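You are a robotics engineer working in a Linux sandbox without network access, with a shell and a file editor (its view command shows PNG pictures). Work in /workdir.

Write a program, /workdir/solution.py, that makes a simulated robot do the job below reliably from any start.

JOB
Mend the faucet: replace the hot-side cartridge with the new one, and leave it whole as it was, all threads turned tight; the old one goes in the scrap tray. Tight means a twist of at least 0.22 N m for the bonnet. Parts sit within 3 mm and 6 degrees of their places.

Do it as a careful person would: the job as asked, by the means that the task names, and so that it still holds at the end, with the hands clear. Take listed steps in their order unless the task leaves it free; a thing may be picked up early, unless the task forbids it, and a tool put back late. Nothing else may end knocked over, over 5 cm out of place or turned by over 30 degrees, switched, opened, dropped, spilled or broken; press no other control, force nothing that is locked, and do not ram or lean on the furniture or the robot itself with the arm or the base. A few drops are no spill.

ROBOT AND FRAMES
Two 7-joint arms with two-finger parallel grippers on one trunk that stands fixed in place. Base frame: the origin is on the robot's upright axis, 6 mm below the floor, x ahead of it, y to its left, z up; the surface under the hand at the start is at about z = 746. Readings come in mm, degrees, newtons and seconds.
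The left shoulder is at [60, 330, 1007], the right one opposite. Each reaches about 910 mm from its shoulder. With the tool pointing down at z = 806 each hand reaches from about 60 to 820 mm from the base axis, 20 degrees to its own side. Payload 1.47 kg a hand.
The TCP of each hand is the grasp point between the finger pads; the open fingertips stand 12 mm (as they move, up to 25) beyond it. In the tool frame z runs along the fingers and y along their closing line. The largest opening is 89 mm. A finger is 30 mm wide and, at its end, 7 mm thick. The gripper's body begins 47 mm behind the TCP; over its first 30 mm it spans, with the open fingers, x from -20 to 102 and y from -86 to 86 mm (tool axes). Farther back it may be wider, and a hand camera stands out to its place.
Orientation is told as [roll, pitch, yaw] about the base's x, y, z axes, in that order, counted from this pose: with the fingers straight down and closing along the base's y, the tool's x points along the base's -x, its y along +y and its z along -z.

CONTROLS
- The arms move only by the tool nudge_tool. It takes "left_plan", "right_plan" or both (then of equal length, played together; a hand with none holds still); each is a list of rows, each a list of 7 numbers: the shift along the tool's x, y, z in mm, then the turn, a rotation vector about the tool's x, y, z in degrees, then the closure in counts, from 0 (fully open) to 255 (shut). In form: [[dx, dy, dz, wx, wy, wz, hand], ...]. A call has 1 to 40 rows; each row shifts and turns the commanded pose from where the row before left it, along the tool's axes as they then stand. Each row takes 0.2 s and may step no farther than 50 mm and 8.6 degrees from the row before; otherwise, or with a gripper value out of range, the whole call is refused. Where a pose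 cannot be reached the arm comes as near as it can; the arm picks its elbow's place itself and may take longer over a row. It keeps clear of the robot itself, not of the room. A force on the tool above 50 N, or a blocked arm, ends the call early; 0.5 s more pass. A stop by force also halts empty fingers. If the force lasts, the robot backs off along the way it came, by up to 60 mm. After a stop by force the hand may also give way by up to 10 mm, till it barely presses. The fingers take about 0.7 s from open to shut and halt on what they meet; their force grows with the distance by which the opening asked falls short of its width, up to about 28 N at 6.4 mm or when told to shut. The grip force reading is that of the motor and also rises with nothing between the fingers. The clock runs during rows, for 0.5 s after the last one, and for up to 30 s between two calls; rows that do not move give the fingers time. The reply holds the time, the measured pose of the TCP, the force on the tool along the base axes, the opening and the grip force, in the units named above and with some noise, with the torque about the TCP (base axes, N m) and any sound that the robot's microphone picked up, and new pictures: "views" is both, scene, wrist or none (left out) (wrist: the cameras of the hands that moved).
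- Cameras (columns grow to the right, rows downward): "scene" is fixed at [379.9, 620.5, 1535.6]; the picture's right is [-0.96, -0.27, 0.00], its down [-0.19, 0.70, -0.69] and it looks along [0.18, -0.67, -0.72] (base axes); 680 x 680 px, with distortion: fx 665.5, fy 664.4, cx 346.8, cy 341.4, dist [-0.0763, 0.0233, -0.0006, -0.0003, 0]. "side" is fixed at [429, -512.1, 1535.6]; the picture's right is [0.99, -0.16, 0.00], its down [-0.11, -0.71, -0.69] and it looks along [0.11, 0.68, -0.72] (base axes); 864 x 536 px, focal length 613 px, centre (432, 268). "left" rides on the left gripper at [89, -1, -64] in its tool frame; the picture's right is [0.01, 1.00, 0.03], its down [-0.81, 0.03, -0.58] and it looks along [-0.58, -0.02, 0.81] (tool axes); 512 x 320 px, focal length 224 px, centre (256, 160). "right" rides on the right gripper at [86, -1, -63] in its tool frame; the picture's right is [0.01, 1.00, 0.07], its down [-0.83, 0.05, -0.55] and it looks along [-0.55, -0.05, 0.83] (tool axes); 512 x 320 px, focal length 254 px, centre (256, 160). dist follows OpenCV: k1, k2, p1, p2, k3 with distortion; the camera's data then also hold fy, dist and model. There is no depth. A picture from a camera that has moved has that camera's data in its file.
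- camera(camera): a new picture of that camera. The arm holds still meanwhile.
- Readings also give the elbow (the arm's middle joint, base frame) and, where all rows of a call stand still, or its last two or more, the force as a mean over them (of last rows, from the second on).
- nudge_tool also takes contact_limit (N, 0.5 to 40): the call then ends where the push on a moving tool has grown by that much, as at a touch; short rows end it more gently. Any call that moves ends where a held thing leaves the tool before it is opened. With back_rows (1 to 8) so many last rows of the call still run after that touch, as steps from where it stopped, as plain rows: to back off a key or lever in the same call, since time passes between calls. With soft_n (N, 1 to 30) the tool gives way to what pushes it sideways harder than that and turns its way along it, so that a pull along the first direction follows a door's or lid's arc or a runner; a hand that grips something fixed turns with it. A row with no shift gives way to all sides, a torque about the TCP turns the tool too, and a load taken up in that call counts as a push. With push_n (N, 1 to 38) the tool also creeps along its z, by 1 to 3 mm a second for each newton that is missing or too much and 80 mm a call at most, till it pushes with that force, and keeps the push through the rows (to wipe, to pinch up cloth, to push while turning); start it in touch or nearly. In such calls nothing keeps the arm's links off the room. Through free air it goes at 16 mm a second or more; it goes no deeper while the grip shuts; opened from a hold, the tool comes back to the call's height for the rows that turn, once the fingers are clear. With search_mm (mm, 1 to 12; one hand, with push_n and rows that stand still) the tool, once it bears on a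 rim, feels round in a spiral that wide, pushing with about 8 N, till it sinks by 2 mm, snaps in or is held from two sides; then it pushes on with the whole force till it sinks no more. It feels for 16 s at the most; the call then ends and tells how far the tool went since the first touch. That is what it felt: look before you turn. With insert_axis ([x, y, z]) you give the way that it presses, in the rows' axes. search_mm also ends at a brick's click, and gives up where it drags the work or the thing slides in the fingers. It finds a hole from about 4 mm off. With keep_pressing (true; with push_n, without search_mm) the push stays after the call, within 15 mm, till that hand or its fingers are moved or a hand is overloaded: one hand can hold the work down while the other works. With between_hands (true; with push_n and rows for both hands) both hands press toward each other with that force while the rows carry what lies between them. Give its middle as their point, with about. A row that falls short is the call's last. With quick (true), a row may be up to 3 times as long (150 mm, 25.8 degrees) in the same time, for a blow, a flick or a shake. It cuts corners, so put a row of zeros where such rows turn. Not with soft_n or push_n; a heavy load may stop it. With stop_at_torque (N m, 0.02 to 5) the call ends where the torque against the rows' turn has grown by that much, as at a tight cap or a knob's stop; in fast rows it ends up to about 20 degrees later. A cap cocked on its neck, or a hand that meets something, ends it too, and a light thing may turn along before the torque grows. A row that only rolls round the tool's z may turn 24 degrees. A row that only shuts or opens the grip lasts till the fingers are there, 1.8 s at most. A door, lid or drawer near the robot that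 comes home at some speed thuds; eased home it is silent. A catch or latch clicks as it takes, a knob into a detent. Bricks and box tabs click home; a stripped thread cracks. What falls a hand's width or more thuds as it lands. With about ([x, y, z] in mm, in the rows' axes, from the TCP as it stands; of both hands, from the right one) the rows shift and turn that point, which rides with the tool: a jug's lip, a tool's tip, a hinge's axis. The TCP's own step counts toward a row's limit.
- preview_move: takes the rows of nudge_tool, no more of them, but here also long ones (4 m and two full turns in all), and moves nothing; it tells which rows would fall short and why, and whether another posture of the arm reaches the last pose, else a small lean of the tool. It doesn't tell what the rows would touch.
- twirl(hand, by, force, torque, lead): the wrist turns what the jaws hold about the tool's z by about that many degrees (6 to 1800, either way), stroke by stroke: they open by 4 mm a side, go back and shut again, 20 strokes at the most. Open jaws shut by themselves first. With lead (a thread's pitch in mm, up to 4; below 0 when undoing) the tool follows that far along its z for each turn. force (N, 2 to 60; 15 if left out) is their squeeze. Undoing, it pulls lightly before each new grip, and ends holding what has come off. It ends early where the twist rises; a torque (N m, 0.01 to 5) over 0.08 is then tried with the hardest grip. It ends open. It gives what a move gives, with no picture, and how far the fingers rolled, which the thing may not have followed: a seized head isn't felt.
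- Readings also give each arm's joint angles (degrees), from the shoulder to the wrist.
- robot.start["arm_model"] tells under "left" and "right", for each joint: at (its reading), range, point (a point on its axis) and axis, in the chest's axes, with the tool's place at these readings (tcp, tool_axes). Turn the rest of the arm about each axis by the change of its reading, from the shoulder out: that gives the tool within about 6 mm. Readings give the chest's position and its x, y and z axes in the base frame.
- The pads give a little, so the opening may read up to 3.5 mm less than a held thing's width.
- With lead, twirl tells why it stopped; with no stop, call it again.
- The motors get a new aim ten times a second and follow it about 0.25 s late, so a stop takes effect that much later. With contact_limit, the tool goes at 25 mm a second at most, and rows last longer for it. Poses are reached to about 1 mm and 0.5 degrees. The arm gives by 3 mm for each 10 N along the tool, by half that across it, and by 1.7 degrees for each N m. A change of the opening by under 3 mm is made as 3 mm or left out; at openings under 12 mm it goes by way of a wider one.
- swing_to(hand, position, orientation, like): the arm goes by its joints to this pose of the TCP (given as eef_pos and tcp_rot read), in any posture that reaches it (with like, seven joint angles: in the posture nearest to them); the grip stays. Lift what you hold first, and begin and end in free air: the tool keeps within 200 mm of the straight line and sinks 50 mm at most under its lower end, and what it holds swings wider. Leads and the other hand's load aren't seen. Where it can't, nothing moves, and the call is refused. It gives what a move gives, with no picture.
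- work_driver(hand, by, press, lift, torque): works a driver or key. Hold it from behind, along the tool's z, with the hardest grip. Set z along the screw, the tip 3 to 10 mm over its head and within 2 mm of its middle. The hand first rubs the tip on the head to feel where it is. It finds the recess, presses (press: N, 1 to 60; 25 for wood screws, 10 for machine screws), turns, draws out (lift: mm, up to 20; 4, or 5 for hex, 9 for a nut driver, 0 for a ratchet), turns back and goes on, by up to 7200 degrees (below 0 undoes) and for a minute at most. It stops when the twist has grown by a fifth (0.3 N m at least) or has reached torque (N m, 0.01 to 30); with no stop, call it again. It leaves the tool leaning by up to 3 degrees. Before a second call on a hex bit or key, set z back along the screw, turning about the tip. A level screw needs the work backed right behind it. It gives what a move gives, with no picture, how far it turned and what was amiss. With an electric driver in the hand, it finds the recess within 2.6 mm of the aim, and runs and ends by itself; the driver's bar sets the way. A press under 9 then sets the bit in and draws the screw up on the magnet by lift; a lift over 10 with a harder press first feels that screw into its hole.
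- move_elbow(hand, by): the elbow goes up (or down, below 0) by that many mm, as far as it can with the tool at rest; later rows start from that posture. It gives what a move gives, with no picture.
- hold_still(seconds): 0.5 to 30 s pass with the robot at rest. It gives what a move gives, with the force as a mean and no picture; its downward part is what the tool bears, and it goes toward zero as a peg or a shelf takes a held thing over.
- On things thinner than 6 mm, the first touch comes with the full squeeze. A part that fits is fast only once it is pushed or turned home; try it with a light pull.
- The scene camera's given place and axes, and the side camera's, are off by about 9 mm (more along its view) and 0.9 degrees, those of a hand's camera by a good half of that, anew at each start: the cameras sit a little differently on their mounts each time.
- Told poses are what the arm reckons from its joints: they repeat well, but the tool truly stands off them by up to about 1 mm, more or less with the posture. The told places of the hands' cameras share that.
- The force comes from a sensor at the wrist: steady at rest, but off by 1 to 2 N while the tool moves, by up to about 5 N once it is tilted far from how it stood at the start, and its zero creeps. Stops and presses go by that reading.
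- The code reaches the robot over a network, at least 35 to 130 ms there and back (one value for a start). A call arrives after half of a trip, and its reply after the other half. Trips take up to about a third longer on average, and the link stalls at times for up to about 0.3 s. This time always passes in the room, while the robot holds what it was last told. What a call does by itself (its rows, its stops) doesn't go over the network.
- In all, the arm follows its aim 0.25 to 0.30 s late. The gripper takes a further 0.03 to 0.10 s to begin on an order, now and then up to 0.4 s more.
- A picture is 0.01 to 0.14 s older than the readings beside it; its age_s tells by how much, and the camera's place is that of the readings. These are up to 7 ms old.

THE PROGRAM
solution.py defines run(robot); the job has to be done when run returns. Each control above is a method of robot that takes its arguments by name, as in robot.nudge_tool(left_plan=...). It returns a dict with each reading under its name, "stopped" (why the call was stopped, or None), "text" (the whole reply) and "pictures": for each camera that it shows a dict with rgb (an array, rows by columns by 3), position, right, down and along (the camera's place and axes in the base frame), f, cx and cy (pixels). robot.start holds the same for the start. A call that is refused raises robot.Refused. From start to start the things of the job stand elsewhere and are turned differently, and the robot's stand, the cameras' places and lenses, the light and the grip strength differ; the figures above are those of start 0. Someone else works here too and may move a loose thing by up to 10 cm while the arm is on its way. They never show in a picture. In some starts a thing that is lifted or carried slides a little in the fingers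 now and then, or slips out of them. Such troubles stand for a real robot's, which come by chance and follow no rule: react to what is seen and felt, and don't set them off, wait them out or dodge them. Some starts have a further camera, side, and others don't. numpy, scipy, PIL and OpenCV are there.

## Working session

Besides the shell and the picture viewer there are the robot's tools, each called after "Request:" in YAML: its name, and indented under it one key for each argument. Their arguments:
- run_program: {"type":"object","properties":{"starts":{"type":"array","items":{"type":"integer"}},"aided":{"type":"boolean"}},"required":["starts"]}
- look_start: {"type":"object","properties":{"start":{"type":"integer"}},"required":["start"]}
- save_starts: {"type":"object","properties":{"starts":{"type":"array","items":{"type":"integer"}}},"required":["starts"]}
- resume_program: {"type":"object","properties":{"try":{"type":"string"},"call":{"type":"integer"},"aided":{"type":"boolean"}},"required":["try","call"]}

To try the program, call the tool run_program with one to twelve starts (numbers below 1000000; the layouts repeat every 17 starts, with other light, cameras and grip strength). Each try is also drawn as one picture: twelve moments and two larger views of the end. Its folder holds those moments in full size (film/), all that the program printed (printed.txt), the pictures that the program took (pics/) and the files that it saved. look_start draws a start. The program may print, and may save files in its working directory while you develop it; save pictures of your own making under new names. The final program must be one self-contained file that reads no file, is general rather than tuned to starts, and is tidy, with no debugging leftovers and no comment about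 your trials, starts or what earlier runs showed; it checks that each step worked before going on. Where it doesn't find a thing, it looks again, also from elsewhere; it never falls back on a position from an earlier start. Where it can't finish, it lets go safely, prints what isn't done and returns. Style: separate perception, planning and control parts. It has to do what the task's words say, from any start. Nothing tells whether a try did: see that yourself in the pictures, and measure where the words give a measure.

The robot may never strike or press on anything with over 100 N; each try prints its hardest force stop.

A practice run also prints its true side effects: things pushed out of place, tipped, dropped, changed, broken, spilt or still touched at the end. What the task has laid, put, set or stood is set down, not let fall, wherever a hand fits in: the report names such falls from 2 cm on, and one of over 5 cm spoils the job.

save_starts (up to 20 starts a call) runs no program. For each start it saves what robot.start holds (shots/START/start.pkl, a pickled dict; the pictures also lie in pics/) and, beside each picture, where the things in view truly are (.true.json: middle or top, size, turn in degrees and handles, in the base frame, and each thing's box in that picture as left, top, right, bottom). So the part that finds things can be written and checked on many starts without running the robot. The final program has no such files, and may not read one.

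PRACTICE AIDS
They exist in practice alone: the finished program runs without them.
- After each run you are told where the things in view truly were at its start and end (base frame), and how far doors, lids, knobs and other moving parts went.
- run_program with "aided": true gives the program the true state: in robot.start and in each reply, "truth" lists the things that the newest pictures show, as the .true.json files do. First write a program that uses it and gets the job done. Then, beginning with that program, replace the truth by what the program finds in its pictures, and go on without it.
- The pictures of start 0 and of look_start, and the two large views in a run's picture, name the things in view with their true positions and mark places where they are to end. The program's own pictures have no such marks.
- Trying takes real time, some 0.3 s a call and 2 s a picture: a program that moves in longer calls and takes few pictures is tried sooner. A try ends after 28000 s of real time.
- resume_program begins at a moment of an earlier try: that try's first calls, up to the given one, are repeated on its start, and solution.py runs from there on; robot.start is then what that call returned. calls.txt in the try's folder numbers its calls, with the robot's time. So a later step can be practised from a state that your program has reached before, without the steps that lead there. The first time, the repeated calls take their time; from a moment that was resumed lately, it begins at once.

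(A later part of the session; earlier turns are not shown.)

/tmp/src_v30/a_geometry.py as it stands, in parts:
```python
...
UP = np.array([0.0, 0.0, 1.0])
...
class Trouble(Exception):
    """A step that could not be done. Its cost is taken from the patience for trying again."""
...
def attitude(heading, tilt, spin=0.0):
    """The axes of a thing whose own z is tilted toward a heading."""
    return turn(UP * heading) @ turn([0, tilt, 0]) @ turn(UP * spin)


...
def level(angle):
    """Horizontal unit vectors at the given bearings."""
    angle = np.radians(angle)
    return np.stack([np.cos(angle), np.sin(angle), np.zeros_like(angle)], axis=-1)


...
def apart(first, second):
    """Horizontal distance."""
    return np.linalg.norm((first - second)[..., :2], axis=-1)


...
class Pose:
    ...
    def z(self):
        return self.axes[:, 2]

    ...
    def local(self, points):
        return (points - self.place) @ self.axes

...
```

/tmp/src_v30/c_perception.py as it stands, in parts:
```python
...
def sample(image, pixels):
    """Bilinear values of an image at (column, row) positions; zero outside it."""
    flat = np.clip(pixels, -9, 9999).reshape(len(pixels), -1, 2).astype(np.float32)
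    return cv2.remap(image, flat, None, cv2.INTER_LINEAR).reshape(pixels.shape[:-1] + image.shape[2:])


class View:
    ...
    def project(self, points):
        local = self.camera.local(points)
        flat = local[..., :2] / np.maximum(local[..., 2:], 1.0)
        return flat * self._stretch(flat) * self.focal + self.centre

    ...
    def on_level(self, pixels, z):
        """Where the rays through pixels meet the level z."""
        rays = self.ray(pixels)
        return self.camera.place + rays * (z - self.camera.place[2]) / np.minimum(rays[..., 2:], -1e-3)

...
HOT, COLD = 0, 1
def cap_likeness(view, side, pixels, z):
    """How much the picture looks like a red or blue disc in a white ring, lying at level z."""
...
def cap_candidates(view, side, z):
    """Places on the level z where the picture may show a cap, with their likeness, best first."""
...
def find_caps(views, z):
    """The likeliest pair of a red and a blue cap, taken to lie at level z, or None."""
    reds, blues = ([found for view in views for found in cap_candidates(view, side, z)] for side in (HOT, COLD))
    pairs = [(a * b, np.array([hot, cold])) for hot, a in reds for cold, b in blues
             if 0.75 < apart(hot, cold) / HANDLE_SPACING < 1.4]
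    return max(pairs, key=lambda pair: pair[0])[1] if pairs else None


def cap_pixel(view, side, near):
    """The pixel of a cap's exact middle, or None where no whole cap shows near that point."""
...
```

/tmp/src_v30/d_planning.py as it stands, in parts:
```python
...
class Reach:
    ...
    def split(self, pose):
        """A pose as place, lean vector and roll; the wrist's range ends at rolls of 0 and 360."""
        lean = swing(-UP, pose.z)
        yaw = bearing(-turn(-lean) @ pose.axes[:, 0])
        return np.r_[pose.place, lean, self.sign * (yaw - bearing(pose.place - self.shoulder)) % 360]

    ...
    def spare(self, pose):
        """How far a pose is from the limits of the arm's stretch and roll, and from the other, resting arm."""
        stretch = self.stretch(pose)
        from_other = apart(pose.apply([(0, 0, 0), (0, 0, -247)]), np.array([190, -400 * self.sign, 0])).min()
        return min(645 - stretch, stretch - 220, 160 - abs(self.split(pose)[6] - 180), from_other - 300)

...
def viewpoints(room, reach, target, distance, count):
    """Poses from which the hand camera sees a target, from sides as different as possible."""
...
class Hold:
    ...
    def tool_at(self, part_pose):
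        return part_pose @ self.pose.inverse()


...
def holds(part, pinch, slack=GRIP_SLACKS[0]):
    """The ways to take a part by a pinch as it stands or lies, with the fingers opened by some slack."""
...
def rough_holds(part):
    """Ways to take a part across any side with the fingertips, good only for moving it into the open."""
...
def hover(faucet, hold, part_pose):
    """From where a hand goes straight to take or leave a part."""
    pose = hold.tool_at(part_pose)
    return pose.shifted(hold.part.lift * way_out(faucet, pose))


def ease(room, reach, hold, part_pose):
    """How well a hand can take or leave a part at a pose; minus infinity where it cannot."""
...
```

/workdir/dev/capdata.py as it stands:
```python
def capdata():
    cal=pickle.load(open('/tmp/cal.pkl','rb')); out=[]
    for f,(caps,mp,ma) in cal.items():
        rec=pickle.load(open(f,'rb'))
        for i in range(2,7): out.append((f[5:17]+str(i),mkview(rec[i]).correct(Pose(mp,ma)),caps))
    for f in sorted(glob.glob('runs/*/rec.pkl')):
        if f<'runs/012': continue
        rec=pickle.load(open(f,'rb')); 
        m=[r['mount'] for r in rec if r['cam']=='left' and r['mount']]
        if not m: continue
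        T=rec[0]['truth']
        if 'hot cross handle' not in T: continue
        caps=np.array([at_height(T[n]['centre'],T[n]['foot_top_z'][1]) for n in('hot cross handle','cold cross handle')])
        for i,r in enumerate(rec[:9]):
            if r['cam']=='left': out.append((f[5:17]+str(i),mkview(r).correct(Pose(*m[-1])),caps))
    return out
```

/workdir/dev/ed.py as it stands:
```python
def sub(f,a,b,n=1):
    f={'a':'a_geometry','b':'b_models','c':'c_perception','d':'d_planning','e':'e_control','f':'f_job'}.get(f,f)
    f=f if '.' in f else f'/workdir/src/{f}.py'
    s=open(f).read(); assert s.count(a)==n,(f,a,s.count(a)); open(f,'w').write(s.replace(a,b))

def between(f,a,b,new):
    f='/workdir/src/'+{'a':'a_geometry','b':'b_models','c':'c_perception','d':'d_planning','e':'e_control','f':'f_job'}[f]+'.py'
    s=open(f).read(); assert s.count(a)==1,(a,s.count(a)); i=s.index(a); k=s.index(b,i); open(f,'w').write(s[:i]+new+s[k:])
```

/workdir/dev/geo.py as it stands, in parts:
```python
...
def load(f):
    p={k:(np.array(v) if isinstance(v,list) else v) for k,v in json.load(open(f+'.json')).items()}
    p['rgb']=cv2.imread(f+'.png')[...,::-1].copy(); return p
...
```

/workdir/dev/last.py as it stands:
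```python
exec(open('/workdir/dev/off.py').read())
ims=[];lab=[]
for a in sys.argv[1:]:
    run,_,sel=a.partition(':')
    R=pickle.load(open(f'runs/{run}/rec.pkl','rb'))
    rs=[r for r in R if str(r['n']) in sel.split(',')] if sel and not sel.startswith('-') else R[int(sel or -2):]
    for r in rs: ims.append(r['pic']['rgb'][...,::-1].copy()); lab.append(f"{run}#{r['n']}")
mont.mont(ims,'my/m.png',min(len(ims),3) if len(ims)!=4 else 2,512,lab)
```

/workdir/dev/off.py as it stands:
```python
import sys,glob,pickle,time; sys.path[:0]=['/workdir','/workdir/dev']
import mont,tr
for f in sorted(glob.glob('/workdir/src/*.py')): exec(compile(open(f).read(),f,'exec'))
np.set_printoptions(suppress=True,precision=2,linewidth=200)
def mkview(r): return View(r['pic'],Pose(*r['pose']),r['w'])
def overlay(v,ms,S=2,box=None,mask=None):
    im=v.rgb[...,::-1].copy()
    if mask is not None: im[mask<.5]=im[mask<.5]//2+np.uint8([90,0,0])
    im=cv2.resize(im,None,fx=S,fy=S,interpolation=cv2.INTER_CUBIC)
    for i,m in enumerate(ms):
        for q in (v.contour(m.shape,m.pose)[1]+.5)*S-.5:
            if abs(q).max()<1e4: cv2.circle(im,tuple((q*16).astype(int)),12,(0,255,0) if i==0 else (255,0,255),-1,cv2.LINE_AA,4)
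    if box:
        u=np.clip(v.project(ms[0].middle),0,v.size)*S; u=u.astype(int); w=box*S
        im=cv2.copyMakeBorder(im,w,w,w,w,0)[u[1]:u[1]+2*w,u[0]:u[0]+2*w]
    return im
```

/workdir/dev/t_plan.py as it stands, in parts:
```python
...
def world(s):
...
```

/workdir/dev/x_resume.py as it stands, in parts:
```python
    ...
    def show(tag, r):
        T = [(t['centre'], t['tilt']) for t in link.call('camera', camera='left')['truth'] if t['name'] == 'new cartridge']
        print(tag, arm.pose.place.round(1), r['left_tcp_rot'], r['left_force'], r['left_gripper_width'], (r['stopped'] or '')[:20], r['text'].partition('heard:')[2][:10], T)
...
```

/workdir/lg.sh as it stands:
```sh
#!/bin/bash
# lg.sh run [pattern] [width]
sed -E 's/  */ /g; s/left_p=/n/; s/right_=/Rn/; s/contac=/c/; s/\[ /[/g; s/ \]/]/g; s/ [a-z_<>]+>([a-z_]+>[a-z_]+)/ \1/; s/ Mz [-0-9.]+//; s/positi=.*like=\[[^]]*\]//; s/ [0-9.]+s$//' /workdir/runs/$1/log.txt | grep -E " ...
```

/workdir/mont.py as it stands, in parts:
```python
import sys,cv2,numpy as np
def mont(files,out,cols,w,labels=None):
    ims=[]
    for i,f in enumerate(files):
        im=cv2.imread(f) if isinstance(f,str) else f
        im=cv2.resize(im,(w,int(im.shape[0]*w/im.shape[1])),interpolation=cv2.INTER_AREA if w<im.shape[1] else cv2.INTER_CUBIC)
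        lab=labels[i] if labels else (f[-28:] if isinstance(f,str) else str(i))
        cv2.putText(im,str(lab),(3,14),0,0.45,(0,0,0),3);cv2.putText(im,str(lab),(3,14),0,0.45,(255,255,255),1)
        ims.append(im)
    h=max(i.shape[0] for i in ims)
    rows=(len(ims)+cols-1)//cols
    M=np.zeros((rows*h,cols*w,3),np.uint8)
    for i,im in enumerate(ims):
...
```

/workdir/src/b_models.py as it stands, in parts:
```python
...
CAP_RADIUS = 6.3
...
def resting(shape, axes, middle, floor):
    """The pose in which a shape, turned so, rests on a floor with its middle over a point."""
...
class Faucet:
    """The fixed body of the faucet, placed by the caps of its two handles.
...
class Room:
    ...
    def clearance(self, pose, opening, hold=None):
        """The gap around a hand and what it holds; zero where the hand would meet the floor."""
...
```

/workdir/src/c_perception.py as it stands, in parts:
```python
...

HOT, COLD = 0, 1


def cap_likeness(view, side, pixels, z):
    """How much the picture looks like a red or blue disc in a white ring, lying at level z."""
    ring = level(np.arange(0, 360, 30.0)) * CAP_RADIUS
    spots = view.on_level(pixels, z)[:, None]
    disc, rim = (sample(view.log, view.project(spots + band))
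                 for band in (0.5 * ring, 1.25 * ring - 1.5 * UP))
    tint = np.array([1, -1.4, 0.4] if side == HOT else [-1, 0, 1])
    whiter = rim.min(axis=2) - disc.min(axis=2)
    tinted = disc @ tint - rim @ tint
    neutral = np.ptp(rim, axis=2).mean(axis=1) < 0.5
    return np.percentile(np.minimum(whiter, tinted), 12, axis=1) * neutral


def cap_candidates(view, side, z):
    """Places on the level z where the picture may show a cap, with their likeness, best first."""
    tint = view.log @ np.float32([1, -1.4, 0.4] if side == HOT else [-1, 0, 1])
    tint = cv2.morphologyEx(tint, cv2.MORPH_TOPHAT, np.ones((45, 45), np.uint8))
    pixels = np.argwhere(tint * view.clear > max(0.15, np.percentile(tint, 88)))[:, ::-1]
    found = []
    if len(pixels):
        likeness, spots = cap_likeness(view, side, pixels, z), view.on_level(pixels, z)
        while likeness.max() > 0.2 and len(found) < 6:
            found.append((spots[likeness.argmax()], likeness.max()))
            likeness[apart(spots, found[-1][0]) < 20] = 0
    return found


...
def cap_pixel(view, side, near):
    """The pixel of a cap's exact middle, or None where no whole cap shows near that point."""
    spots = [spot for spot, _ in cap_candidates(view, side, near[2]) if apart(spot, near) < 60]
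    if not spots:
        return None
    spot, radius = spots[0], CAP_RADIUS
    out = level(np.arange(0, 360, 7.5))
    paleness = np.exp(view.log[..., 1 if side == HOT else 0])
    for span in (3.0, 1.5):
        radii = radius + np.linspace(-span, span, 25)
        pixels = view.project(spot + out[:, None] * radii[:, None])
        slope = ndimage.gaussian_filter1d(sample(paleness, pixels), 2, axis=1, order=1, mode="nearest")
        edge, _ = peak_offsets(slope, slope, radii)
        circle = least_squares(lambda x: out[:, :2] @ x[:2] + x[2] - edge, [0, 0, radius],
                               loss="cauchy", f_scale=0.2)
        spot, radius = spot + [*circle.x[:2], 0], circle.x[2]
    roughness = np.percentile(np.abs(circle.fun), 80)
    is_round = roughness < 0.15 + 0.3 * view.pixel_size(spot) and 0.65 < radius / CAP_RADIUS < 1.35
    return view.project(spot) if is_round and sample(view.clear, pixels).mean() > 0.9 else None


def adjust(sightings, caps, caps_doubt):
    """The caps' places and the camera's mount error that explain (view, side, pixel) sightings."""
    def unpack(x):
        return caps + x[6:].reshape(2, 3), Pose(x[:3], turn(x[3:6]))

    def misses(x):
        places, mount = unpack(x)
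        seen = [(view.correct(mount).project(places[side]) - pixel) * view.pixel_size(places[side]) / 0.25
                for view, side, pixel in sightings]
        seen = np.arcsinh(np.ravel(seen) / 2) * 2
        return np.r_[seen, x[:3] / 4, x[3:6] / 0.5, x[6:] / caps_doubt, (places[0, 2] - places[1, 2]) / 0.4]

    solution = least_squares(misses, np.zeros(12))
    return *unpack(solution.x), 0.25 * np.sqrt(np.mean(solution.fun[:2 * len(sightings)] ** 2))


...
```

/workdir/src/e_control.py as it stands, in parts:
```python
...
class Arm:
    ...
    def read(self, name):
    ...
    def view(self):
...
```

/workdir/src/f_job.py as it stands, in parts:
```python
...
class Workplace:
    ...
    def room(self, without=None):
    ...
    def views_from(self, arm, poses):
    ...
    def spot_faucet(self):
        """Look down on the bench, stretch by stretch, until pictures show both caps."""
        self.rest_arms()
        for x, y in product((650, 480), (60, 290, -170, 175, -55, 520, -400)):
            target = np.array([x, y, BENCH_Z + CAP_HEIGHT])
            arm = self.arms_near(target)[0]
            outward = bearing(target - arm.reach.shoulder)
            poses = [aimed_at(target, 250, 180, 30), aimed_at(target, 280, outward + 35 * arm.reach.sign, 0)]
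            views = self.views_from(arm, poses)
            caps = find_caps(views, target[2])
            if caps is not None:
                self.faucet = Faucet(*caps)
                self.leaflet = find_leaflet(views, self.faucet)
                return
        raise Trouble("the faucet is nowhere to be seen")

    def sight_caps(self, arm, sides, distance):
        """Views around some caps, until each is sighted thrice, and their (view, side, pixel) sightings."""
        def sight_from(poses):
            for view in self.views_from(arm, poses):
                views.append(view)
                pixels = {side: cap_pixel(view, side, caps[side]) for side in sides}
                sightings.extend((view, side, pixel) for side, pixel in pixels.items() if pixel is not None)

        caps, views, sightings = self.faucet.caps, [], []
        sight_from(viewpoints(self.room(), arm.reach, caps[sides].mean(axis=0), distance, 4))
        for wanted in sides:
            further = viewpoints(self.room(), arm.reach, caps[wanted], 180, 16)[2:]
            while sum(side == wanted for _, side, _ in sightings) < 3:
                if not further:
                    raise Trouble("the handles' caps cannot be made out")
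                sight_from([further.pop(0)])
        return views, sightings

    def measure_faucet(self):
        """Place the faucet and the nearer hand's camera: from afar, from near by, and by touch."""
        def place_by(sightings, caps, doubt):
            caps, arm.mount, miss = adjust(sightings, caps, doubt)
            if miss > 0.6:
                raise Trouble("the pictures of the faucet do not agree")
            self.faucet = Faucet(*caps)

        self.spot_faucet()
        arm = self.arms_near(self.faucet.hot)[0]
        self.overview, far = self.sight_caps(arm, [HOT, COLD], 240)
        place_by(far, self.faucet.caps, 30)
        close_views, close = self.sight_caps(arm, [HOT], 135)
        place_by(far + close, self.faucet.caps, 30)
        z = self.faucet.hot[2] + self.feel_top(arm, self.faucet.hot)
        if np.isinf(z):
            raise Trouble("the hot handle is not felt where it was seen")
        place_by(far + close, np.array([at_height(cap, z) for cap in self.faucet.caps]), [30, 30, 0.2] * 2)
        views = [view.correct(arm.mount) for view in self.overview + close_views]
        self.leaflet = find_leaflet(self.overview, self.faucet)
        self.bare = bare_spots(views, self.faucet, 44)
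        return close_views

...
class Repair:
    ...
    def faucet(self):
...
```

```bash
cd /workdir && ./lg.sh 034_start1004 . 140 | head -50 | grep -v 'travel>' | tr '\n' ' ' | cut -c1-900; python dev/last.py 034_start1004:6,8,10,12,14,16
```

```text
 T ('new c', [431, 109, 786], 169, 0) ('hot c', [694, 169, 921], -94, 0) ('cold ', [680, -51, 921], -94, 0) ('scrap', [582, -165, 753], -79,  T ('bonne', [694, 169, 883], 53, 0) STEP find the faucet #1 t2 rest_arms>sweep n6 [319.7 469.6 1106.5] [0. 0. -19.2] F [0. -0.4 0.3] w 88.9 j-1,133 #2 t3 rest_arms>unwind  [319.8 470.1 1106.7] [0. 0. -19.2] F [0.1 -0.3 0.4] w 88.9 j-1,133 #3 t6 rest_arms>sweep Rn12 [319.3 -470.2 1107.2] [0. 0.2 -68.4] F [0.1 0.1 0.1] w 88.9 j-27,-119 #4 t7 rest_arms>unwind  [319. -470.2 1106.7] [0. 0.2 -68.3] F [0.1 -0.1 0.3] w 88.9 j-5,-136 #6 pic left #8 pic left  * find_caps [702.5 189.8 916. 683. -63.1 916.]  * find_leaflet [118.3 -5.9 0.] -2 bench 700.3 scale 1.269 #10 pic left #12 pic left #14 pic left #16 pic left #18 pic left #20 pic left #22 pic left #24 pic left #26 pic left #28 pic left #30 pic left #32 pic left #34 pic left #36 pic left #38 pic left #40
```

View /workdir/my/m.png

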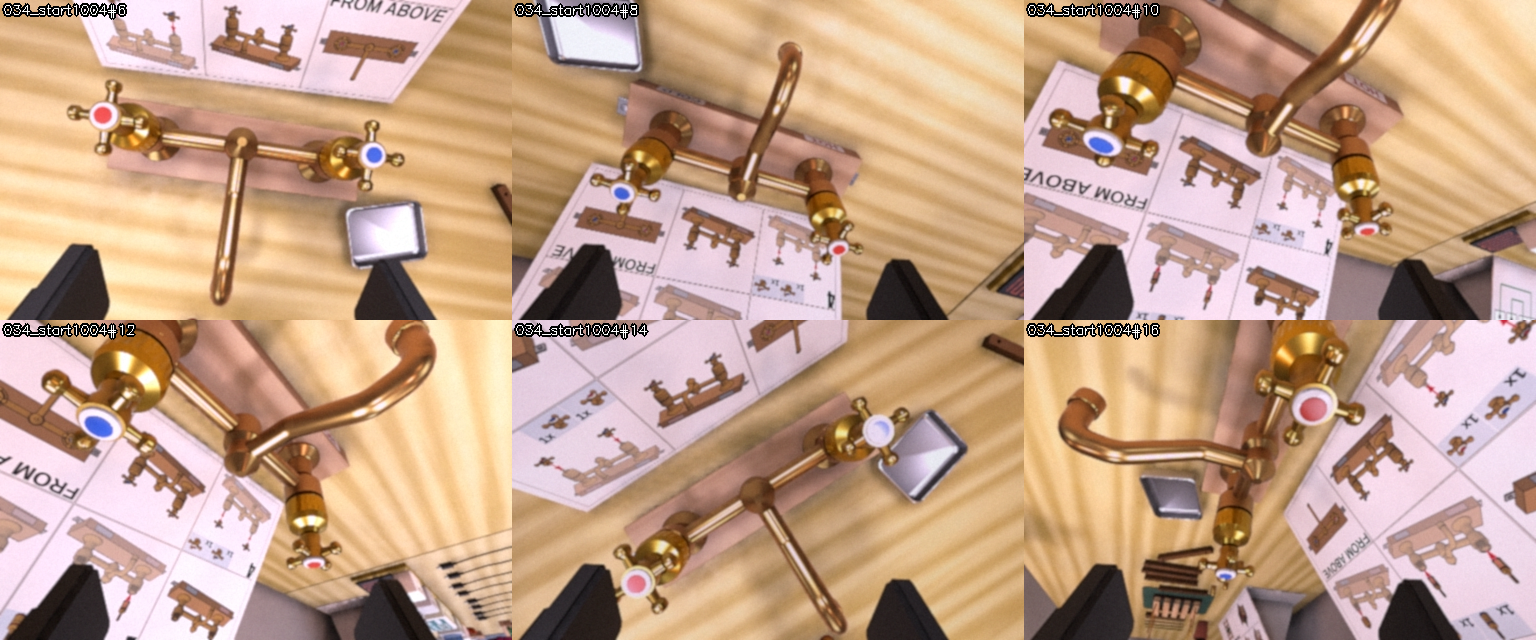

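```bash
cd /workdir && cat > dev/t_cap2.py <<'EOF'
exec(open('/workdir/dev/off.py').read())
R=pickle.load(open('runs/034_start1004/rec.pkl','rb'))
caps=np.array([[702.5,189.8,916],[683,-63.1,916.]]); true=np.array([[694,169,935.7],[680,-51,935.7]])
for r in R[:22]:
    v=mkview(r)
    print(r['n'],[[ (round(l,2)) for s,l in cap_candidates(v,k,916) if apart(s,caps[k])<60] for k in(0,1)],[cap_pixel(v,k,caps[k]) is not None for k in(0,1)],'true z:',[cap_pixel(v,k,true[k]) is not None for k in(0,1)],
      'off',[int(apart(v.on_level(v.project(true[k]),916),caps[k])) for k in (0,1)],'mag %.2f'%((v.camera.place[2]-916)/(v.camera.place[2]-935.7)))
EOF
python dev/t_cap2.py; cat dev/t_caps.py
```

```text
6 [[np.float64(0.49)], [np.float64(0.62)]] [True, True] true z: [True, True] off [12, 2] mag 1.09
8 [[np.float64(0.43)], [np.float64(0.61)]] [True, True] true z: [True, True] off [11, 13] mag 1.09
10 [[], [np.float64(0.36)]] [False, True] true z: [False, True] off [20, 23] mag 1.16
12 [[], [np.float64(0.21)]] [False, True] true z: [False, True] off [21, 22] mag 1.16
14 [[], []] [False, False] true z: [False, False] off [14, 7] mag 1.09
16 [[], []] [False, False] true z: [True, False] off [33, 35] mag 1.16
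18 [[], []] [False, False] true z: [True, False] off [26, 20] mag 1.13
20 [[], []] [False, False] true z: [True, False] off [40, 39] mag 1.15
22 [[], []] [False, False] true z: [True, False] off [16, 14] mag 1.15
24 [[], []] [False, False] true z: [True, False] off [56, 73] mag 1.23
26 [[], []] [False, False] true z: [True, False] off [4, 6] mag 1.22
28 [[], []] [False, False] true z: [True, False] off [23, 36] mag 1.23
30 [[], []] [False, False] true z: [True, False] off [38, 39] mag 1.15
32 [[], []] [False, False] true z: [True, False] off [11, 12] mag 1.15
34 [[], []] [False, False] true z: [True, False] off [40, 40] mag 1.15
36 [[], []] [False, False] true z: [True, False] off [12, 11] mag 1.15
38 [[], []] [False, False] true z: [False, False] off [18, 20] mag 1.15
40 [[], []] [False, False] true z: [True, False] off [13, 26] mag 1.23
42 [[], []] [False, False] true z: [True, False] off [52, 70] mag 1.23
44 [[], []] [False, False] true z: [True, False] off [58, 74] mag 1.23
48 [[np.float64(0.48)], [np.float64(0.61)]] [True, True] true z: [True, True] off [13, 2] mag 1.09
50 [[np.float64(0.5)], [np.float64(0.65)]] [True, True] true z: [True, True] off [11, 13] mag 1.09
exec(open('dev/off.py').read()); exec(open('dev/capdata.py').read())
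ims=[];lab=[];n=0;false=[];true=[]
for name,v,caps in capdata():
    for side in(0,1):
        c=cap_candidates(v,side,caps[side][2]); false+=[round(float(l),2) for p,l in c if apart(p,caps[side])>10]
        if sample(v.clear,v.project(caps[side]+level(np.arange(0,360,30.))*10)).min()<1: continue
        n+=1
        l=[l for p,l in c if apart(p,caps[side])<10]; true+=l
        if cap_pixel(v,side,caps[side]) is None:
            g=caps[side]+np.dstack([*np.mgrid[-16:16:.25,-16:16:.25],np.zeros((128,128))])
            ims.append(sample(v.rgb,v.project(g))[...,::-1].copy()); lab.append(name[9:]+' %.2f'%(l[0] if l else 0))
print(n,len(ims),sorted(false),np.percentile(true,[0,5,20,50]))
if ims: mont.mont(ims,'my/m.png',10,128,lab)
```

```bash
cd /workdir && python dev/t_caps.py; python - <<'EOF'
exec(open('dev/ed.py').read())
sub('c','''def cap_likeness(view, side, pixels, z):
    """How much the picture looks like a red or blue disc in a white ring, lying at level z."""
    ring = level(np.arange(0, 360, 30.0)) * CAP_RADIUS
    spots = view.on_level(pixels, z)[:, None]
    disc, rim = (sample(view.log, view.project(spots + band))
                 for band in (0.5 * ring, 1.25 * ring - 1.5 * UP))
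    tint = np.array([1, -1.4, 0.4] if side == HOT else [-1, 0, 1])
    whiter = rim.min(axis=2) - disc.min(axis=2)
    tinted = disc @ tint - rim @ tint
''','''def cap_likeness(view, side, spots, size):
    """How much the picture looks like a red or blue disc in a white ring, lying level at some spots."""
    ring = level(np.arange(0, 360, 30.0)) * CAP_RADIUS * size
    disc, rim = (sample(view.log, view.project(spots[:, None] + band))
                 for band in (0.5 * ring, 1.25 * ring - 1.5 * UP))
    whiter = rim.min(axis=2) - disc.min(axis=2)
    tinted = (disc - rim) @ CAP_TINTS[side]
''')
sub('c','HOT, COLD = 0, 1\n','HOT, COLD = 0, 1\nCAP_TINTS = np.float32([(1, -1.4, 0.4), (-1, 0, 1)])\n')
sub('c','''    tint = view.log @ np.float32([1, -1.4, 0.4] if side == HOT else [-1, 0, 1])
    tint = cv2.morphologyEx(tint, cv2.MORPH_TOPHAT, np.ones((45, 45), np.uint8))
    pixels = np.argwhere(tint * view.clear > max(0.15, np.percentile(tint, 88)))[:, ::-1]
    found = []
    if len(pixels):
        likeness, spots = cap_likeness(view, side, pixels, z), view.on_level(pixels, z)
''','''    tint = cv2.morphologyEx(view.log @ CAP_TINTS[side], cv2.MORPH_TOPHAT, np.ones((45, 45), np.uint8))
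    spots = view.on_level(np.argwhere(tint * view.clear > max(0.15, np.percentile(tint, 88)))[:, ::-1], z)
    found = []
    if len(spots):
        likeness = np.max([cap_likeness(view, side, spots, size) for size in (0.85, 1.0, 1.15, 1.3)], axis=0)
''')
sub('c','0.65 < radius / CAP_RADIUS < 1.35','0.65 < radius / CAP_RADIUS < 1.45')
between('c','def adjust(sightings','    """The caps\' places','''def sightings_in(views, caps, sides=(HOT, COLD)):
    """The (view, side, pixel) of each cap that some views show."""
    found = [(view, side, cap_pixel(view, side, caps[side])) for view in views for side in sides]
    return [sighting for sighting in found if sighting[2] is not None]


def adjust(sightings, caps, caps_doubt):
''')
sub('c','that explain (view, side, pixel) sightings.','that explain some sightings.')
sub('f','''            if caps is not None:
                self.faucet = Faucet(*caps)
''','''            sightings = [] if caps is None else sightings_in(views, caps)
            if sightings:
                self.faucet = Faucet(*adjust(sightings, caps, 30)[0])
''')
between('f','        """Views around some caps, until','    def measure_faucet','''        """Views around some caps, until each is sighted thrice, and the sightings."""
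        caps = self.faucet.caps
        views = self.views_from(arm, viewpoints(self.room(), arm.reach, caps[sides].mean(axis=0), distance, 4))
        sightings = sightings_in(views, caps, sides)
        for wanted in sides:
            further = viewpoints(self.room(), arm.reach, caps[wanted], 180, 16)[2:]
            while sum(side == wanted for _, side, _ in sightings) < 3:
                if not further:
                    raise Trouble("the handles' caps cannot be made out")
                views += self.views_from(arm, [further.pop(0)])
                sightings += sightings_in(views[-1:], caps, sides)
        return views, sightings

''')
EOF
python dev/t_caps.py; cat > dev/t_cap3.py <<'EOF'
exec(open('/workdir/dev/off.py').read())
for d in sorted(glob.glob('runs/029*/rec.pkl')+glob.glob('runs/03[04]*/rec.pkl')):
    R=pickle.load(open(d,'rb')); vs=[mkview(r) for r in R[:2]]
    caps=find_caps(vs,916)
    if caps is None: print(d[5:-8],None); continue
    S=sightings_in(vs,caps); c,m,rms=adjust(S,caps,30); T=R[1]['truth']
    F=Faucet(*c); vs=[mkview(r) for r in R[2:10]]
    print(d[5:-8],len(S),(c[0]-T['hot cross handle']['centre']-UP*13.6*F.scale).round(0),'%.2f'%rms,len(sightings_in(vs,c)),end=' | ')
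EOF
python dev/t_cap3.py
```

```text
029_start0 3 [-1. -4.  6.] 0.00 10 | 029_start1 4 [ 2. -2. -5.] 0.04 8 | 029_start11 4 [ 3.  0. -9.] 0.01 9 | 029_start13 4 [-1. -0.  1.] 0.04 10 | 029_start15 3 [-0.  1. -1.] 0.00 12 | 029_start4 4 [1. 1. 1.] 0.02 10 | 029_start5 4 [-1. -2.  4.] 0.02 10 | 029_start6 3 [  5.  -1. -12.] 0.00 9 | 029_start7 4 [-3. -1. 10.] 0.03 10 | 029_start8 4 [-2. -1.  4.] 0.01 11 | 030_start1 4 [ 2. -2. -5.] 0.04 8 | 030_start12 4 [ 3.  2. -6.] 0.03 9 | 030_start15 3 [-0.  1. -1.] 0.00 12 | 030_start16 3 [ 3.  5. -7.] 0.00 7 | 030_start5 4 [-0. -2.  2.] 0.02 9 | 030_start6 3 [  5.  -1. -12.] 0.00 9 | 034_start1003 2 [  3.  13. -11.] 0.00 8 | 034_start1004 4 [3. 3. 3.] 0.03 7 | 034_start1005 4 [-3. -2. 13.] 0.03 12 | 034_start1006 3 [ 0. -1. -0.] 0.00 9 | 034_start1007 4 [ 2. -0. -5.] 0.02 12 | 034_start1008 4 [ 0.  1. -0.] 0.02 8 | 034_start16 3 [ 2.  5. -7.] 0.00 7 | 034_start6 3 [  5.  -2. -13.] 0.00 10 | Traceback (most recent call last):
  File "/workdir/dev/t_caps.py", line 3, in <module>
    for name,v,caps in capdata():
                       ~~~~~~~^^
  File "<string>", line 9, in capdata
KeyError: 'cam'
Traceback (most recent call last):
  File "/workdir/dev/t_caps.py", line 3, in <module>
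    for name,v,caps in capdata():
                       ~~~~~~~^^
  File "<string>", line 9, in capdata
KeyError: 'cam'
```

```bash
cd /workdir && ./lg.sh 034_start1005 . 190 | awk '/STEP seat the new/{f=1} f' | grep -vE ' pic |refine|set_opening' | head -60; python dev/last.py 034_start1005:-2
```

```text
STEP seat the new cartridge
#90 t345 travel>sweep n34 [721.3 -26.9 855.2] [0. 10.6 124.1] F [-0.2 -0.7 0.] w 34.0 j-4,-32
 * confirm new cartridge True [724.2 -32.8 763.8] tilt0 yaw-0 s0.56
#92 t348 slide>feel n11 c5 [724.3 -34.3 805.7] [0.2 11. 124.1] F [0. -0.4 0.2] w 34.0 j-3,-32
 T ('new c', [724, -32, 763], -143, 1)
#95 t351 slide>feel n11 c12 [722.6 -31.5 827.2] [0. 11.1 124.1] F [-0.1 -0.5 0.] w 0.0 j-3,-32 stopped in row 5 (left hand): the held thing left the tool; the commanded pose is now the measu
 T ('new c', [726, -34, 763], -140, 0)
#96 t352 slide>feel second=1 [319.4 -470.4 1107.3] [-0.1 0.1 -68.1] F [0. -0.1 0.] w 88.8 j-5,-136
TROUBLE the new cartridge slipped out of the fingers
#98 t358 recover>feel n20 c40 [716.1 -22.4 915.8] [-0.1 11.1 124.1] F [-0.4 -0.6 0.2] w 34.0 j-3,-31
#99 t361 travel>sweep n9 [709.4 -25.5 954.7] [0.3 25. 160.] F [0.5 -0.3 0.4] w 34.0 j-14,6
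#102 t367 travel>sweep n21 [697.1 115.1 898.7] [0. -19.9 -80.1] F [-0.1 -0.2 0.] w 88.4 j-25,94
 * find_resting new cartridge [726.8 -34.8 763.7] tilt0 yaw0 s0.48 b1.04 | [731.4 -60.8 742.1] tilt90 yaw-80 s0.16 b1.01 | [528.4 -168.3 746.1] tilt90 yaw7 s0.10 b0.39
#104 t374 travel>sweep n16 [705.1 -42.9 910.8] [0.1 25. -160.] F [-0.3 -0.5 0.4] w 88.4 j-26,55
#106 t378 travel>sweep n15 [715.3 -14.8 910.6] [0.1 24.8 120.2] F [-0.1 -0.2 -0.1] w 88.4 j4,-44
 * find_resting new cartridge [726. -34.5 763.8] tilt0 yaw0 s0.42 b1.04
STEP seat the new cartridge
#109 t390 travel>sweep n5 [721.5 -27. 845.9] [-0.1 16. 120.] F [-0.1 -0.2 -0.4] w 33.6 j1,-38
 * confirm new cartridge True [726. -33.8 763.8] tilt0 yaw0 s0.54
#111 t393 slide>feel n11 c5 [726.5 -33.6 797.3] [-0.1 16. 120.1] F [0. -0.3 0.1] w 33.6 j1,-38
 T ('new c', [726, -33, 763], -140, 0)
#114 t397 slide>feel n11 c12 [722.4 -25.8 847.6] [-0.1 16. 120.1] F [-0.1 -0.3 -0.7] w 7.2 j1,-38
 T ('new c', [723, -25, 814], -139, 0)
#115 t399 travel>sweep n20 [712.3 -19.9 972.3] [-0.1 16.1 120.] F [-0.4 0. 0.] w 0.0 j2,-35 heard: thud stopped in row 5 (left hand): the held thing left the tool; the commanded pose is now 
 T ('new c', [747, -43, 742], -127, 89)
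#116 t401 travel>sweep second=1 [319.4 -470.4 1107.3] [-0.1 0.1 -68.1] F [0.1 -0.1 0.1] w 88.8 j-5,-136
 T ('new c', [745, -42, 742], -127, 90)
TROUBLE the new cartridge slipped out of the fingers
#118 t404 travel>sweep n6 [701.4 -11.4 953.6] [0. 25. 140.] F [-0.2 -0.1 -0.1] w 34.0 j-1,-19
#121 t411 travel>sweep n26 [670.6 50.8 939.4] [0.3 -0.1 -60.] F [-0.2 -0.4 0.3] w 88.4 j-29,135
 * find_resting new cartridge [501.2 -589.1 742.1] tilt90 yaw175 s0.29 b0.66 | [746.7 -42.8 742.1] tilt90 yaw142 s0.26 b0.90 | [720.7 -24. 742.1] tilt90 yaw143 s0.25 b0.88
#123 t420 rest_arms>sweep n24 [320.6 470.2 1106.5] [-0.5 0.1 -11.6] F [-0.1 -0.5 0.2] w 88.4 j-29,162
#124 t422 rest_arms>unwind  [321. 469.9 1106.4] [-0.3 0.1 -11.7] F [-0.1 -0.4 0.4] w 88.4 j-5,143
#125 t427 travel>sweep Rn19 [626.1 -76. 1024.5] [-0.2 0. -39.8] F [-0.1 -0.2 0.] w 88.8 j18,-111
#127 t431 travel>sweep Rn19 [629.6 -106.6 1028.] [0. 25.2 -160.3] F [0.1 0.3 -0.5] w 88.8 j4,3
#129 t435 travel>sweep Rn14 [668.4 -126.1 1025.4] [-0.1 -0.1 120.1] F [0.2 -0.2 -0.3] w 88.8 j-6,76
#131 t437 travel>sweep Rn8 [647. -131.6 1025.5] [0.2 -0.2 80.2] F [0.1 -0.1 -0.5] w 88.8 j-12,115
#133 t440 travel>sweep Rn6 [650.7 -89.9 956.8] [-0.1 0.3 99.7] F [0.3 0. -0.6] w 88.8 j-8,100
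#135 t444 travel>sweep Rn16 [644.3 -99.7 957.6] [-0.2 -0.1 -159.9] F [0.2 -0.1 -0.4] w 88.8 j7,3
#137 t448 travel>sweep Rn16 [656.2 -105.2 957.2] [0.1 -0.1 -60.1] F [0.1 0. -0.5] w 88.8 j23,-91
#139 t450 travel>sweep Rn8 [639.5 -93.7 956.6] [-0.1 -19.7 -19.6] F [0.2 0. -0.3] w 88.8 j27,-116
 * adjust n=[1, 1, 1, 1, 1, 1, 1, 1] [658.4 93.2 894.2 651.6 -96.9 894.2] mount [-2.1 2.2 1.1] [0.9 -0.1 -0.] rms 0.14
#141 t458 travel>sweep Rn35 [514.9 -588.3 842.5] [0. 0.4 179.6] F [0.4 -0.1 -0.2] w 88.8 j-4,-30
#143 t462 travel>sweep Rn18 [498.1 -603.5 842.5] [0.2 0. 80.3] F [0.4 -0.2 -0.3] w 88.8 j-13,63
 * find_resting new cartridge [495.4 -581.5 742.1] tilt90 yaw-2 s0.19 b0.50 | [502.8 -555.8 742.1] tilt90 yaw98 s0.17 b0.44
#145 t473 travel>sweep Rn40 [720.8 -66.2 941.8] [-1.2 24.4 -163.1] F [0.1 0.4 -0.4] w 88.8 j11,11
#146 t475 travel>sweep Rn4 [725.8 -51.4 888.5] [0.2 25.2 -160.] F [-0.2 0.1 -0.4] w 88.8 j10,11
#148 t477 travel>sweep Rn6 [730.1 -58.1 889.6] [-0.1 24.7 -140.2] F [0.2 0. -0.2] w 88.8 j22,-15
 * find_resting new cartridge [745.9 -41.9 742.1] tilt90 yaw142 s0.38 b0.84 | [720.2 -23.4 742.1] tilt90 yaw143 s0.32 b0.84
#150 t482 recover>feel Rn11 c40 [718.3 -67. 937.3] [-0.1 24.8 -140.2] F [0.3 0.2 -0.5] w 88.8 j23,-16
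STEP seat the new cartridge
 * plan_rough_carry None
 * plan_rough_carry None
TROUBLE no hand can get at the new cartridge
#151 t484 recover>feel Rn2 c40 [718.3 -66.8 939.4] [-0.1 24.8 -140.2] F [0.1 0.4 -0.5] w 88.8 j23,-16
STEP seat the new cartridge
 * plan_rough_carry None
 * plan_rough_carry None
TROUBLE no hand can get at the new cartridge
STEP seat the new cartridge
```

View /workdir/my/m.png

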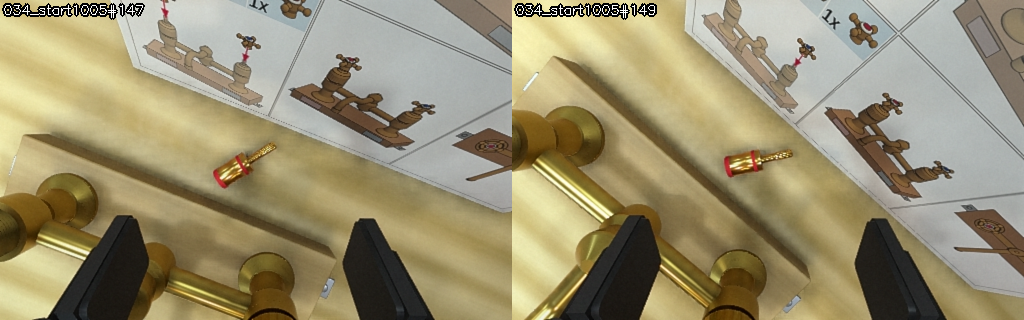

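```bash
cd /workdir && grep find_leaflet runs/034_start1005/log.txt; cat dev/t_mc.py; cat > dev/t_x.py <<'EOF'
__name__='x'
exec(open('/workdir/dev/t_plan.py').read())
from collections import Counter
j=world(2); F=j.faucet; print(F.hot,F.bench,F.frame.local(j.place.leaflet.place))
for p,xy in((j.handle,(555,218)),(j.bonnet,(455,237)),(j.old,(548,-212))): p.pose=Pose(np.array([*xy,F.bench])); p.mounted=False
p=j.new; p.pose=resting(p.shape,attitude(-38,90),np.array([745.9,-41.9,0]),F.bench)
R=j.place.room(p)
for arm in j.arms:
    out=[]
    for h in list(holds(p,p.spare_pinches[0],10))+list(rough_holds(p)):
        t=h.tool_at(p.pose); ab=hover(F,h,p.pose); sp=min(arm.reach.spare(t),arm.reach.spare(ab))
        if sp>-30: out.append((round(R.clearance(t,h.opening),1),round(sp),round(ease(R,arm.reach,h,p.pose),1),h.rough,round(h.width),np.round(arm.reach.split(t)[3:])))
    print(arm.side,len(out)); [print(o) for o in sorted(out,key=lambda o:-o[0])[:8]]
    print('ok',[o for o in out if np.isfinite(o[2])][:5])
EOF
python dev/t_x.py
```

```text
   * find_leaflet [127.6 -68.9   0. ] -0 bench 765.6 scale 0.885 0.2s
   * find_leaflet [ 141.3 -105.1    0. ] 0 bench 731.8 scale 0.955 0.5s
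import os; os.environ['OMP_NUM_THREADS']=os.environ['OPENBLAS_NUM_THREADS']='1'
src=open('/workdir/dev/t_plan.py').read().replace("__name__=='__main__'","False"); exec(src)
from multiprocessing import Pool
def one(i):
    rng=np.random.default_rng(i); j=world(int(rng.integers(17))); F=j.faucet
    part=[j.new,j.new,j.bonnet,j.handle][i%4]; j.place.things=[part,j.tray]+([j.old] if part is not j.new else []); part.mounted=False
    room=j.place.room(part)
    while True:
        p=F.frame.apply([rng.uniform(-60,110),rng.uniform(-60,190),0]); t,s=part.rests[rng.integers(len(part.rests))]
        if part is j.new: t=90
        part.pose=resting(part.shape,attitude(rng.uniform(0,360),t,s),p,room.floor(p)); q=part.pose.apply(part.shape.points)
        if (q[:,2]>room.floor(q)-.1).all() and (np.linalg.norm(q[::5,None]-room.balls[:,:3],axis=2)-room.balls[:,3]).min()>-2 and (j.place.leaflet.local(q)[:,0]<3).all(): break
    t0=time.time(); arm=j.arms[0]; j.place.arms=[arm]; ch=j.parkings(part); kind=None
    for k,(c,pl) in enumerate([(c,plan_carry) for c in ch[-1:]]+[(ch[-1],plan_rough_carry)]):
        plan=j.plan(part,[c],pl)
        if plan: kind=k; break
    if plan:
        _,h,g=plan; sp=arm.reach.split
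        try:
            route(j.place.room(),arm.reach,sp(tool_pose([450,300,1000],120)),sp(hover(F,h,part.pose)),h.opening,None)
            route(room,arm.reach,sp(hover(F,h,part.pose)),sp(hover(F,h,g)),h.width,h)
        except Trouble: kind=9
    return part.name,t,F.frame.local(part.middle),kind,time.time()-t0,bearing(F.frame.axes.T@part.pose.z)
if __name__=='__main__':
    R=Pool(int(sys.argv[2])).map(one,range(int(sys.argv[1])),1)
    from collections import Counter
    for k,v in sorted(Counter((r[0],r[1],str(r[3])) for r in R).items()): print(k,v,end='; ')
    print('max t',max(r[4] for r in R))
    im=np.full((700,900,3),255,np.uint8); P=lambda x,y:(int(560-2*y),int(240-2*x))
    cv2.rectangle(im,P(44,157),P(-44,-157),(0,0,0)); cv2.line(im,P(0,0),P(-140,0),(0,160,200),8); cv2.line(im,P(0,100),P(0,-100),(0,160,200),8)
    for n,t,p,k,_,b in R:
        c=(0,0,255) if k is None else (255,0,255) if k==9 else (255,120,0) if k==1 else (0,170,0)
        if n=='new': d=level(b)*25; cv2.arrowedLine(im,P(*(p-d)[:2]),P(*(p+d)[:2]),c,2)
        else: cv2.putText(im,n[0]+str(t),P(*p[:2]),0,.45,c,1)
    cv2.imwrite('my/m.png',im)
[658.  94. 894.] 730.7203319454624 [ 139.28 -102.7     0.  ]
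left 419
(np.float64(5.9), -4, -inf, True, 34, array([-24.,  -6.,   0., 134.]))
(np.float64(5.9), -4, -inf, True, 34, array([-24.,  -6.,   0., 314.]))
(np.float64(4.2), -4, -inf, True, 13, array([-22., -12.,   0., 149.]))
(np.float64(4.2), -4, -inf, True, 13, array([-22., -13.,   0., 329.]))
(np.float64(2.4), -14, -inf, True, 30, array([-24.,  -6.,   0., 134.]))
(np.float64(2.4), -14, -inf, True, 30, array([-24.,  -6.,   0., 314.]))
(np.float64(1.8), 10, -inf, True, 10, array([-12., -22.,   0., 179.]))
(np.float64(1.7), 22, -inf, True, 32, array([-43., -12.,   0., 134.]))
ok []
right 565
(np.float64(7.9), -27, -inf, True, 27, array([-0.,  0.,  0., 82.]))
(np.float64(4.2), -26, -inf, True, 13, array([-22., -12.,   0., 261.]))
(np.float64(4.2), -26, -inf, True, 13, array([-22., -13.,   0.,  81.]))
(np.float64(3.1), -27, -inf, True, 27, array([ -0.,   0.,   0., 262.]))
(np.float64(2.9), -10, -inf, True, 40, array([ 24.,   6.,  -0., 277.]))
(np.float64(2.9), -10, -inf, True, 40, array([24.,  6., -0., 97.]))
(np.float64(1.8), 21, -inf, True, 10, array([-12., -22.,   0., 231.]))
(np.float64(1.6), -25, -inf, True, 41, array([ -0.,  -0.,   0., 277.]))
ok []
```

```bash
cd /workdir && cat dev/slips.py; python dev/slips.py 029 030 034
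```

```text
import re,glob,sys,numpy as np
for f in sorted(g for a in sys.argv[1:] for g in glob.glob(f'runs/{a}*/log.txt')):
    L=open(f).read().split('\n'); hot=None
    for i,l in enumerate(L):
        m=re.search(r"'hot c', (\[.*?\]).*'cold ', (\[.*?\])",l)
        if m and hot is None: hot,cold=[np.array(eval(x),float) for x in m.groups()]; ey=(hot-cold)[:2]/np.linalg.norm((hot-cold)[:2]); ex=np.array([ey[1],-ey[0]])
        m=re.match(r'TROUBLE the (.*) slipped',l)
        if m:
            key={'handle':'hot c','bonnet':'bonne','old cartridge':'hot-s','new cartridge':'new c'}[m[1]]
            c=[x for x in L[:i] if x.startswith('#') and ' pic ' not in x][-1]
            p=np.array(re.search(r'\[(.*?)\]',c)[1].split(),float)
            j=next(k for k in range(i,len(L)) if L[k].startswith(('STEP','END')))
            T=[t for x in L[i-1:j] for t in re.findall(r"\('%s', (\[.*?\]), (-?\d+), (\d+)"%key,x)]
            loc=lambda q:'(%4.0f %4.0f %4.0f)'%((q-hot)[:2]@ex,(q-hot)[:2]@ey,q[2]-hot[2]+163)
            print(f[5:-8].ljust(12),key,c.split()[2].split('>')[-1].ljust(6),'hand',loc(p),'-> lies',*( (loc(np.array(eval(T[-1][0]),float)),'tilt',T[-1][2]) if T else ''))
029_start1   hot c sweep  hand (-148   21  210) -> lies ( -78   19   10) tilt 52
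029_start1   bonne sweep  hand (-166   -1  104) -> lies (-217  -41   12) tilt 138
029_start1   bonne feel   hand (-222  -37   64) -> lies (-216  -49   11) tilt 180
029_start11  hot c sweep  hand (-143   57  206) -> lies (-110   41   20) tilt 0
029_start13  hot c feel   hand (-116   90   73) -> lies
029_start15  new c sweep  hand ( -15   47  209) -> lies ( -15  254   20) tilt 90
029_start15  new c feel   hand ( -24  254   83) -> lies ( -21  255   20) tilt 90
029_start5   bonne feel   hand (-241   35   76) -> lies (-237   35   19) tilt 0
029_start5   hot c feel   hand (-139   34   69) -> lies (-169   36   18) tilt 52
029_start5   hot c sweep  hand (-156   39  162) -> lies ( -48   72   15) tilt 0
029_start6   hot-s feel   hand (  -0   -1  213) -> lies ( -84  -39   31) tilt 0
029_start6   hot-s sweep  hand ( -96  -79  256) -> lies (  40  -74   39) tilt 90
030_start16  hot-s sweep  hand (-307 -671  368) -> lies (-214    8    5) tilt 90
030_start16  hot-s sweep  hand (-307 -671  368) -> lies (-190  -20    5) tilt 90
030_start16  hot-s sweep  hand (-306 -671  368) -> lies
030_start5   hot c feel   hand (-382 -637  357) -> lies (-204  135   15) tilt 0
030_start5   hot c sweep  hand (-382 -637  357) -> lies (-110   77   18) tilt 40
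030_start5   hot c feel   hand (-382 -637  357) -> lies
030_start6   new c sweep  hand (-300 -553  362) -> lies ( -78  212    7) tilt 90
034_start1005 new c feel   hand (-321 -575  389) -> lies
034_start1005 new c sweep  hand (-321 -575  389) -> lies (  91 -133   24) tilt 90
034_start1006 hot-s sweep  hand (-311 -631  376) -> lies (-447  101   13) tilt 90
034_start1006 bonne feel   hand (-311 -631  376) -> lies
034_start1006 bonne sweep  hand (-311 -631  376) -> lies (-238   32   23) tilt 90
034_start1006 bonne sweep  hand (-311 -631  376) -> lies (-227  -11   21) tilt 138
034_start1006 hot c sweep  hand (-311 -631  376) -> lies
034_start1006 hot c sweep  hand (-311 -631  376) -> lies
034_start16  hot c sweep  hand (-306 -671  368) -> lies (-204  135    8) tilt 180
034_start16  hot c sweep  hand (-306 -671  368) -> lies
```

```bash
cd /workdir && ./lg.sh 034_start1006 . 150 | awk '/STEP screw/{f=1} /STEP press/{f=0} f' | grep -E 'TROUBLE|^ T|plan_|find_resting|STEP' | cut -c1-110 | head -120 | paste - - | column -t -s$'\t' | cut -c1-220
```

```text
bash: column: command not found
```

```bash
cd /workdir && sed -i "s/and ' pic ' not in x\]/and ' pic ' not in x and 'second=' not in x]/; s/for x in L\[i-1:j\]/for x in L[i-4:j]/" dev/slips.py; ./lg.sh 034_start1006 . 250 | awk '/STEP screw/{f=1} /STEP press/{f=0} f' | grep -E 'TROUBLE|^ T|plan_|release' | sed -E "s/^#([0-9]+) t[0-9]+ release.*/REL#\1/; s/ T \('bonne', \[([0-9]+), (-?[0-9]+), ([0-9]+)\], -?[0-9]+, ([0-9]+)\)/(\1 \2 \3 t\4)/" | tr '\n' ' ' | sed 's/TROUBLE/\nTROUBLE/g'
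```

```text
(433 197 751 t0) (433 198 751 t0) 
TROUBLE the bonnet slipped out of the fingers REL#184 (433 198 835 t0) (396 198 754 t90) (396 193 754 t90) 
TROUBLE the bonnet slipped out of the fingers REL#204 (395 192 754 t90) (396 193 839 t90) (569 315 840 t86) (573 317 769 t86) (574 317 755 t86) REL#226 (574 318 754 t90) (570 328 754 t90) (570 328 838 t90) (570 314 840 t86) (573 316 770 t86) (573 316 755 t86) REL#248 (574 316 754 t90) (574 315 839 t90) (569 314 839 t86) (574 316 769 t86) (575 316 755 t86) REL#270 (575 316 754 t90) (576 316 837 t90) (570 314 841 t86) (573 316 768 t86) (573 316 755 t86) REL#292 (572 318 754 t90) (572 319 754 t90) (572 319 839 t90) (570 315 840 t86) (573 316 769 t86) (573 316 755 t86) REL#314 (577 306 754 t90) (577 306 838 t90) (389 157 840 t86) (395 157 769 t86) (394 156 755 t86) REL#336 (395 157 754 t90) 
TROUBLE no grip suits the bonnet (395 157 839 t90) (389 156 841 t86) (395 156 768 t86) (394 156 755 t86) REL#359 (394 157 754 t90) (394 157 839 t90) (413 155 753 t155) (407 150 752 t138) 
TROUBLE the bonnet slipped out of the fingers REL#379 (407 149 752 t138) (418 165 835 t138) (427 173 833 t87) (454 196 771 t86) (454 195 755 t86) REL#401 (452 198 754 t90) (453 198 754 t90) (501 228 817 t90) (382 147 839 t15) (395 157 769 t15) (394 157 756 t14) REL#423 (393 155 751 t0) (392 155 751 t0) (393 155 836 t0) (634 160 942 t0) (635 160 920 t0)  T ('new c', [635, 160, 862], -91, 1) ('bonne', [634, 160, 864], -151, 0) REL#445  * plan_carry held[0. 0. 24.7] lean-0 goal[634.1 160. 838.7] tilt0 (634 160 858 t0)  T ('new c', [635, 160, 861], -91, 0) ('bonne', [634, 160, 857], 167, 0) 
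```

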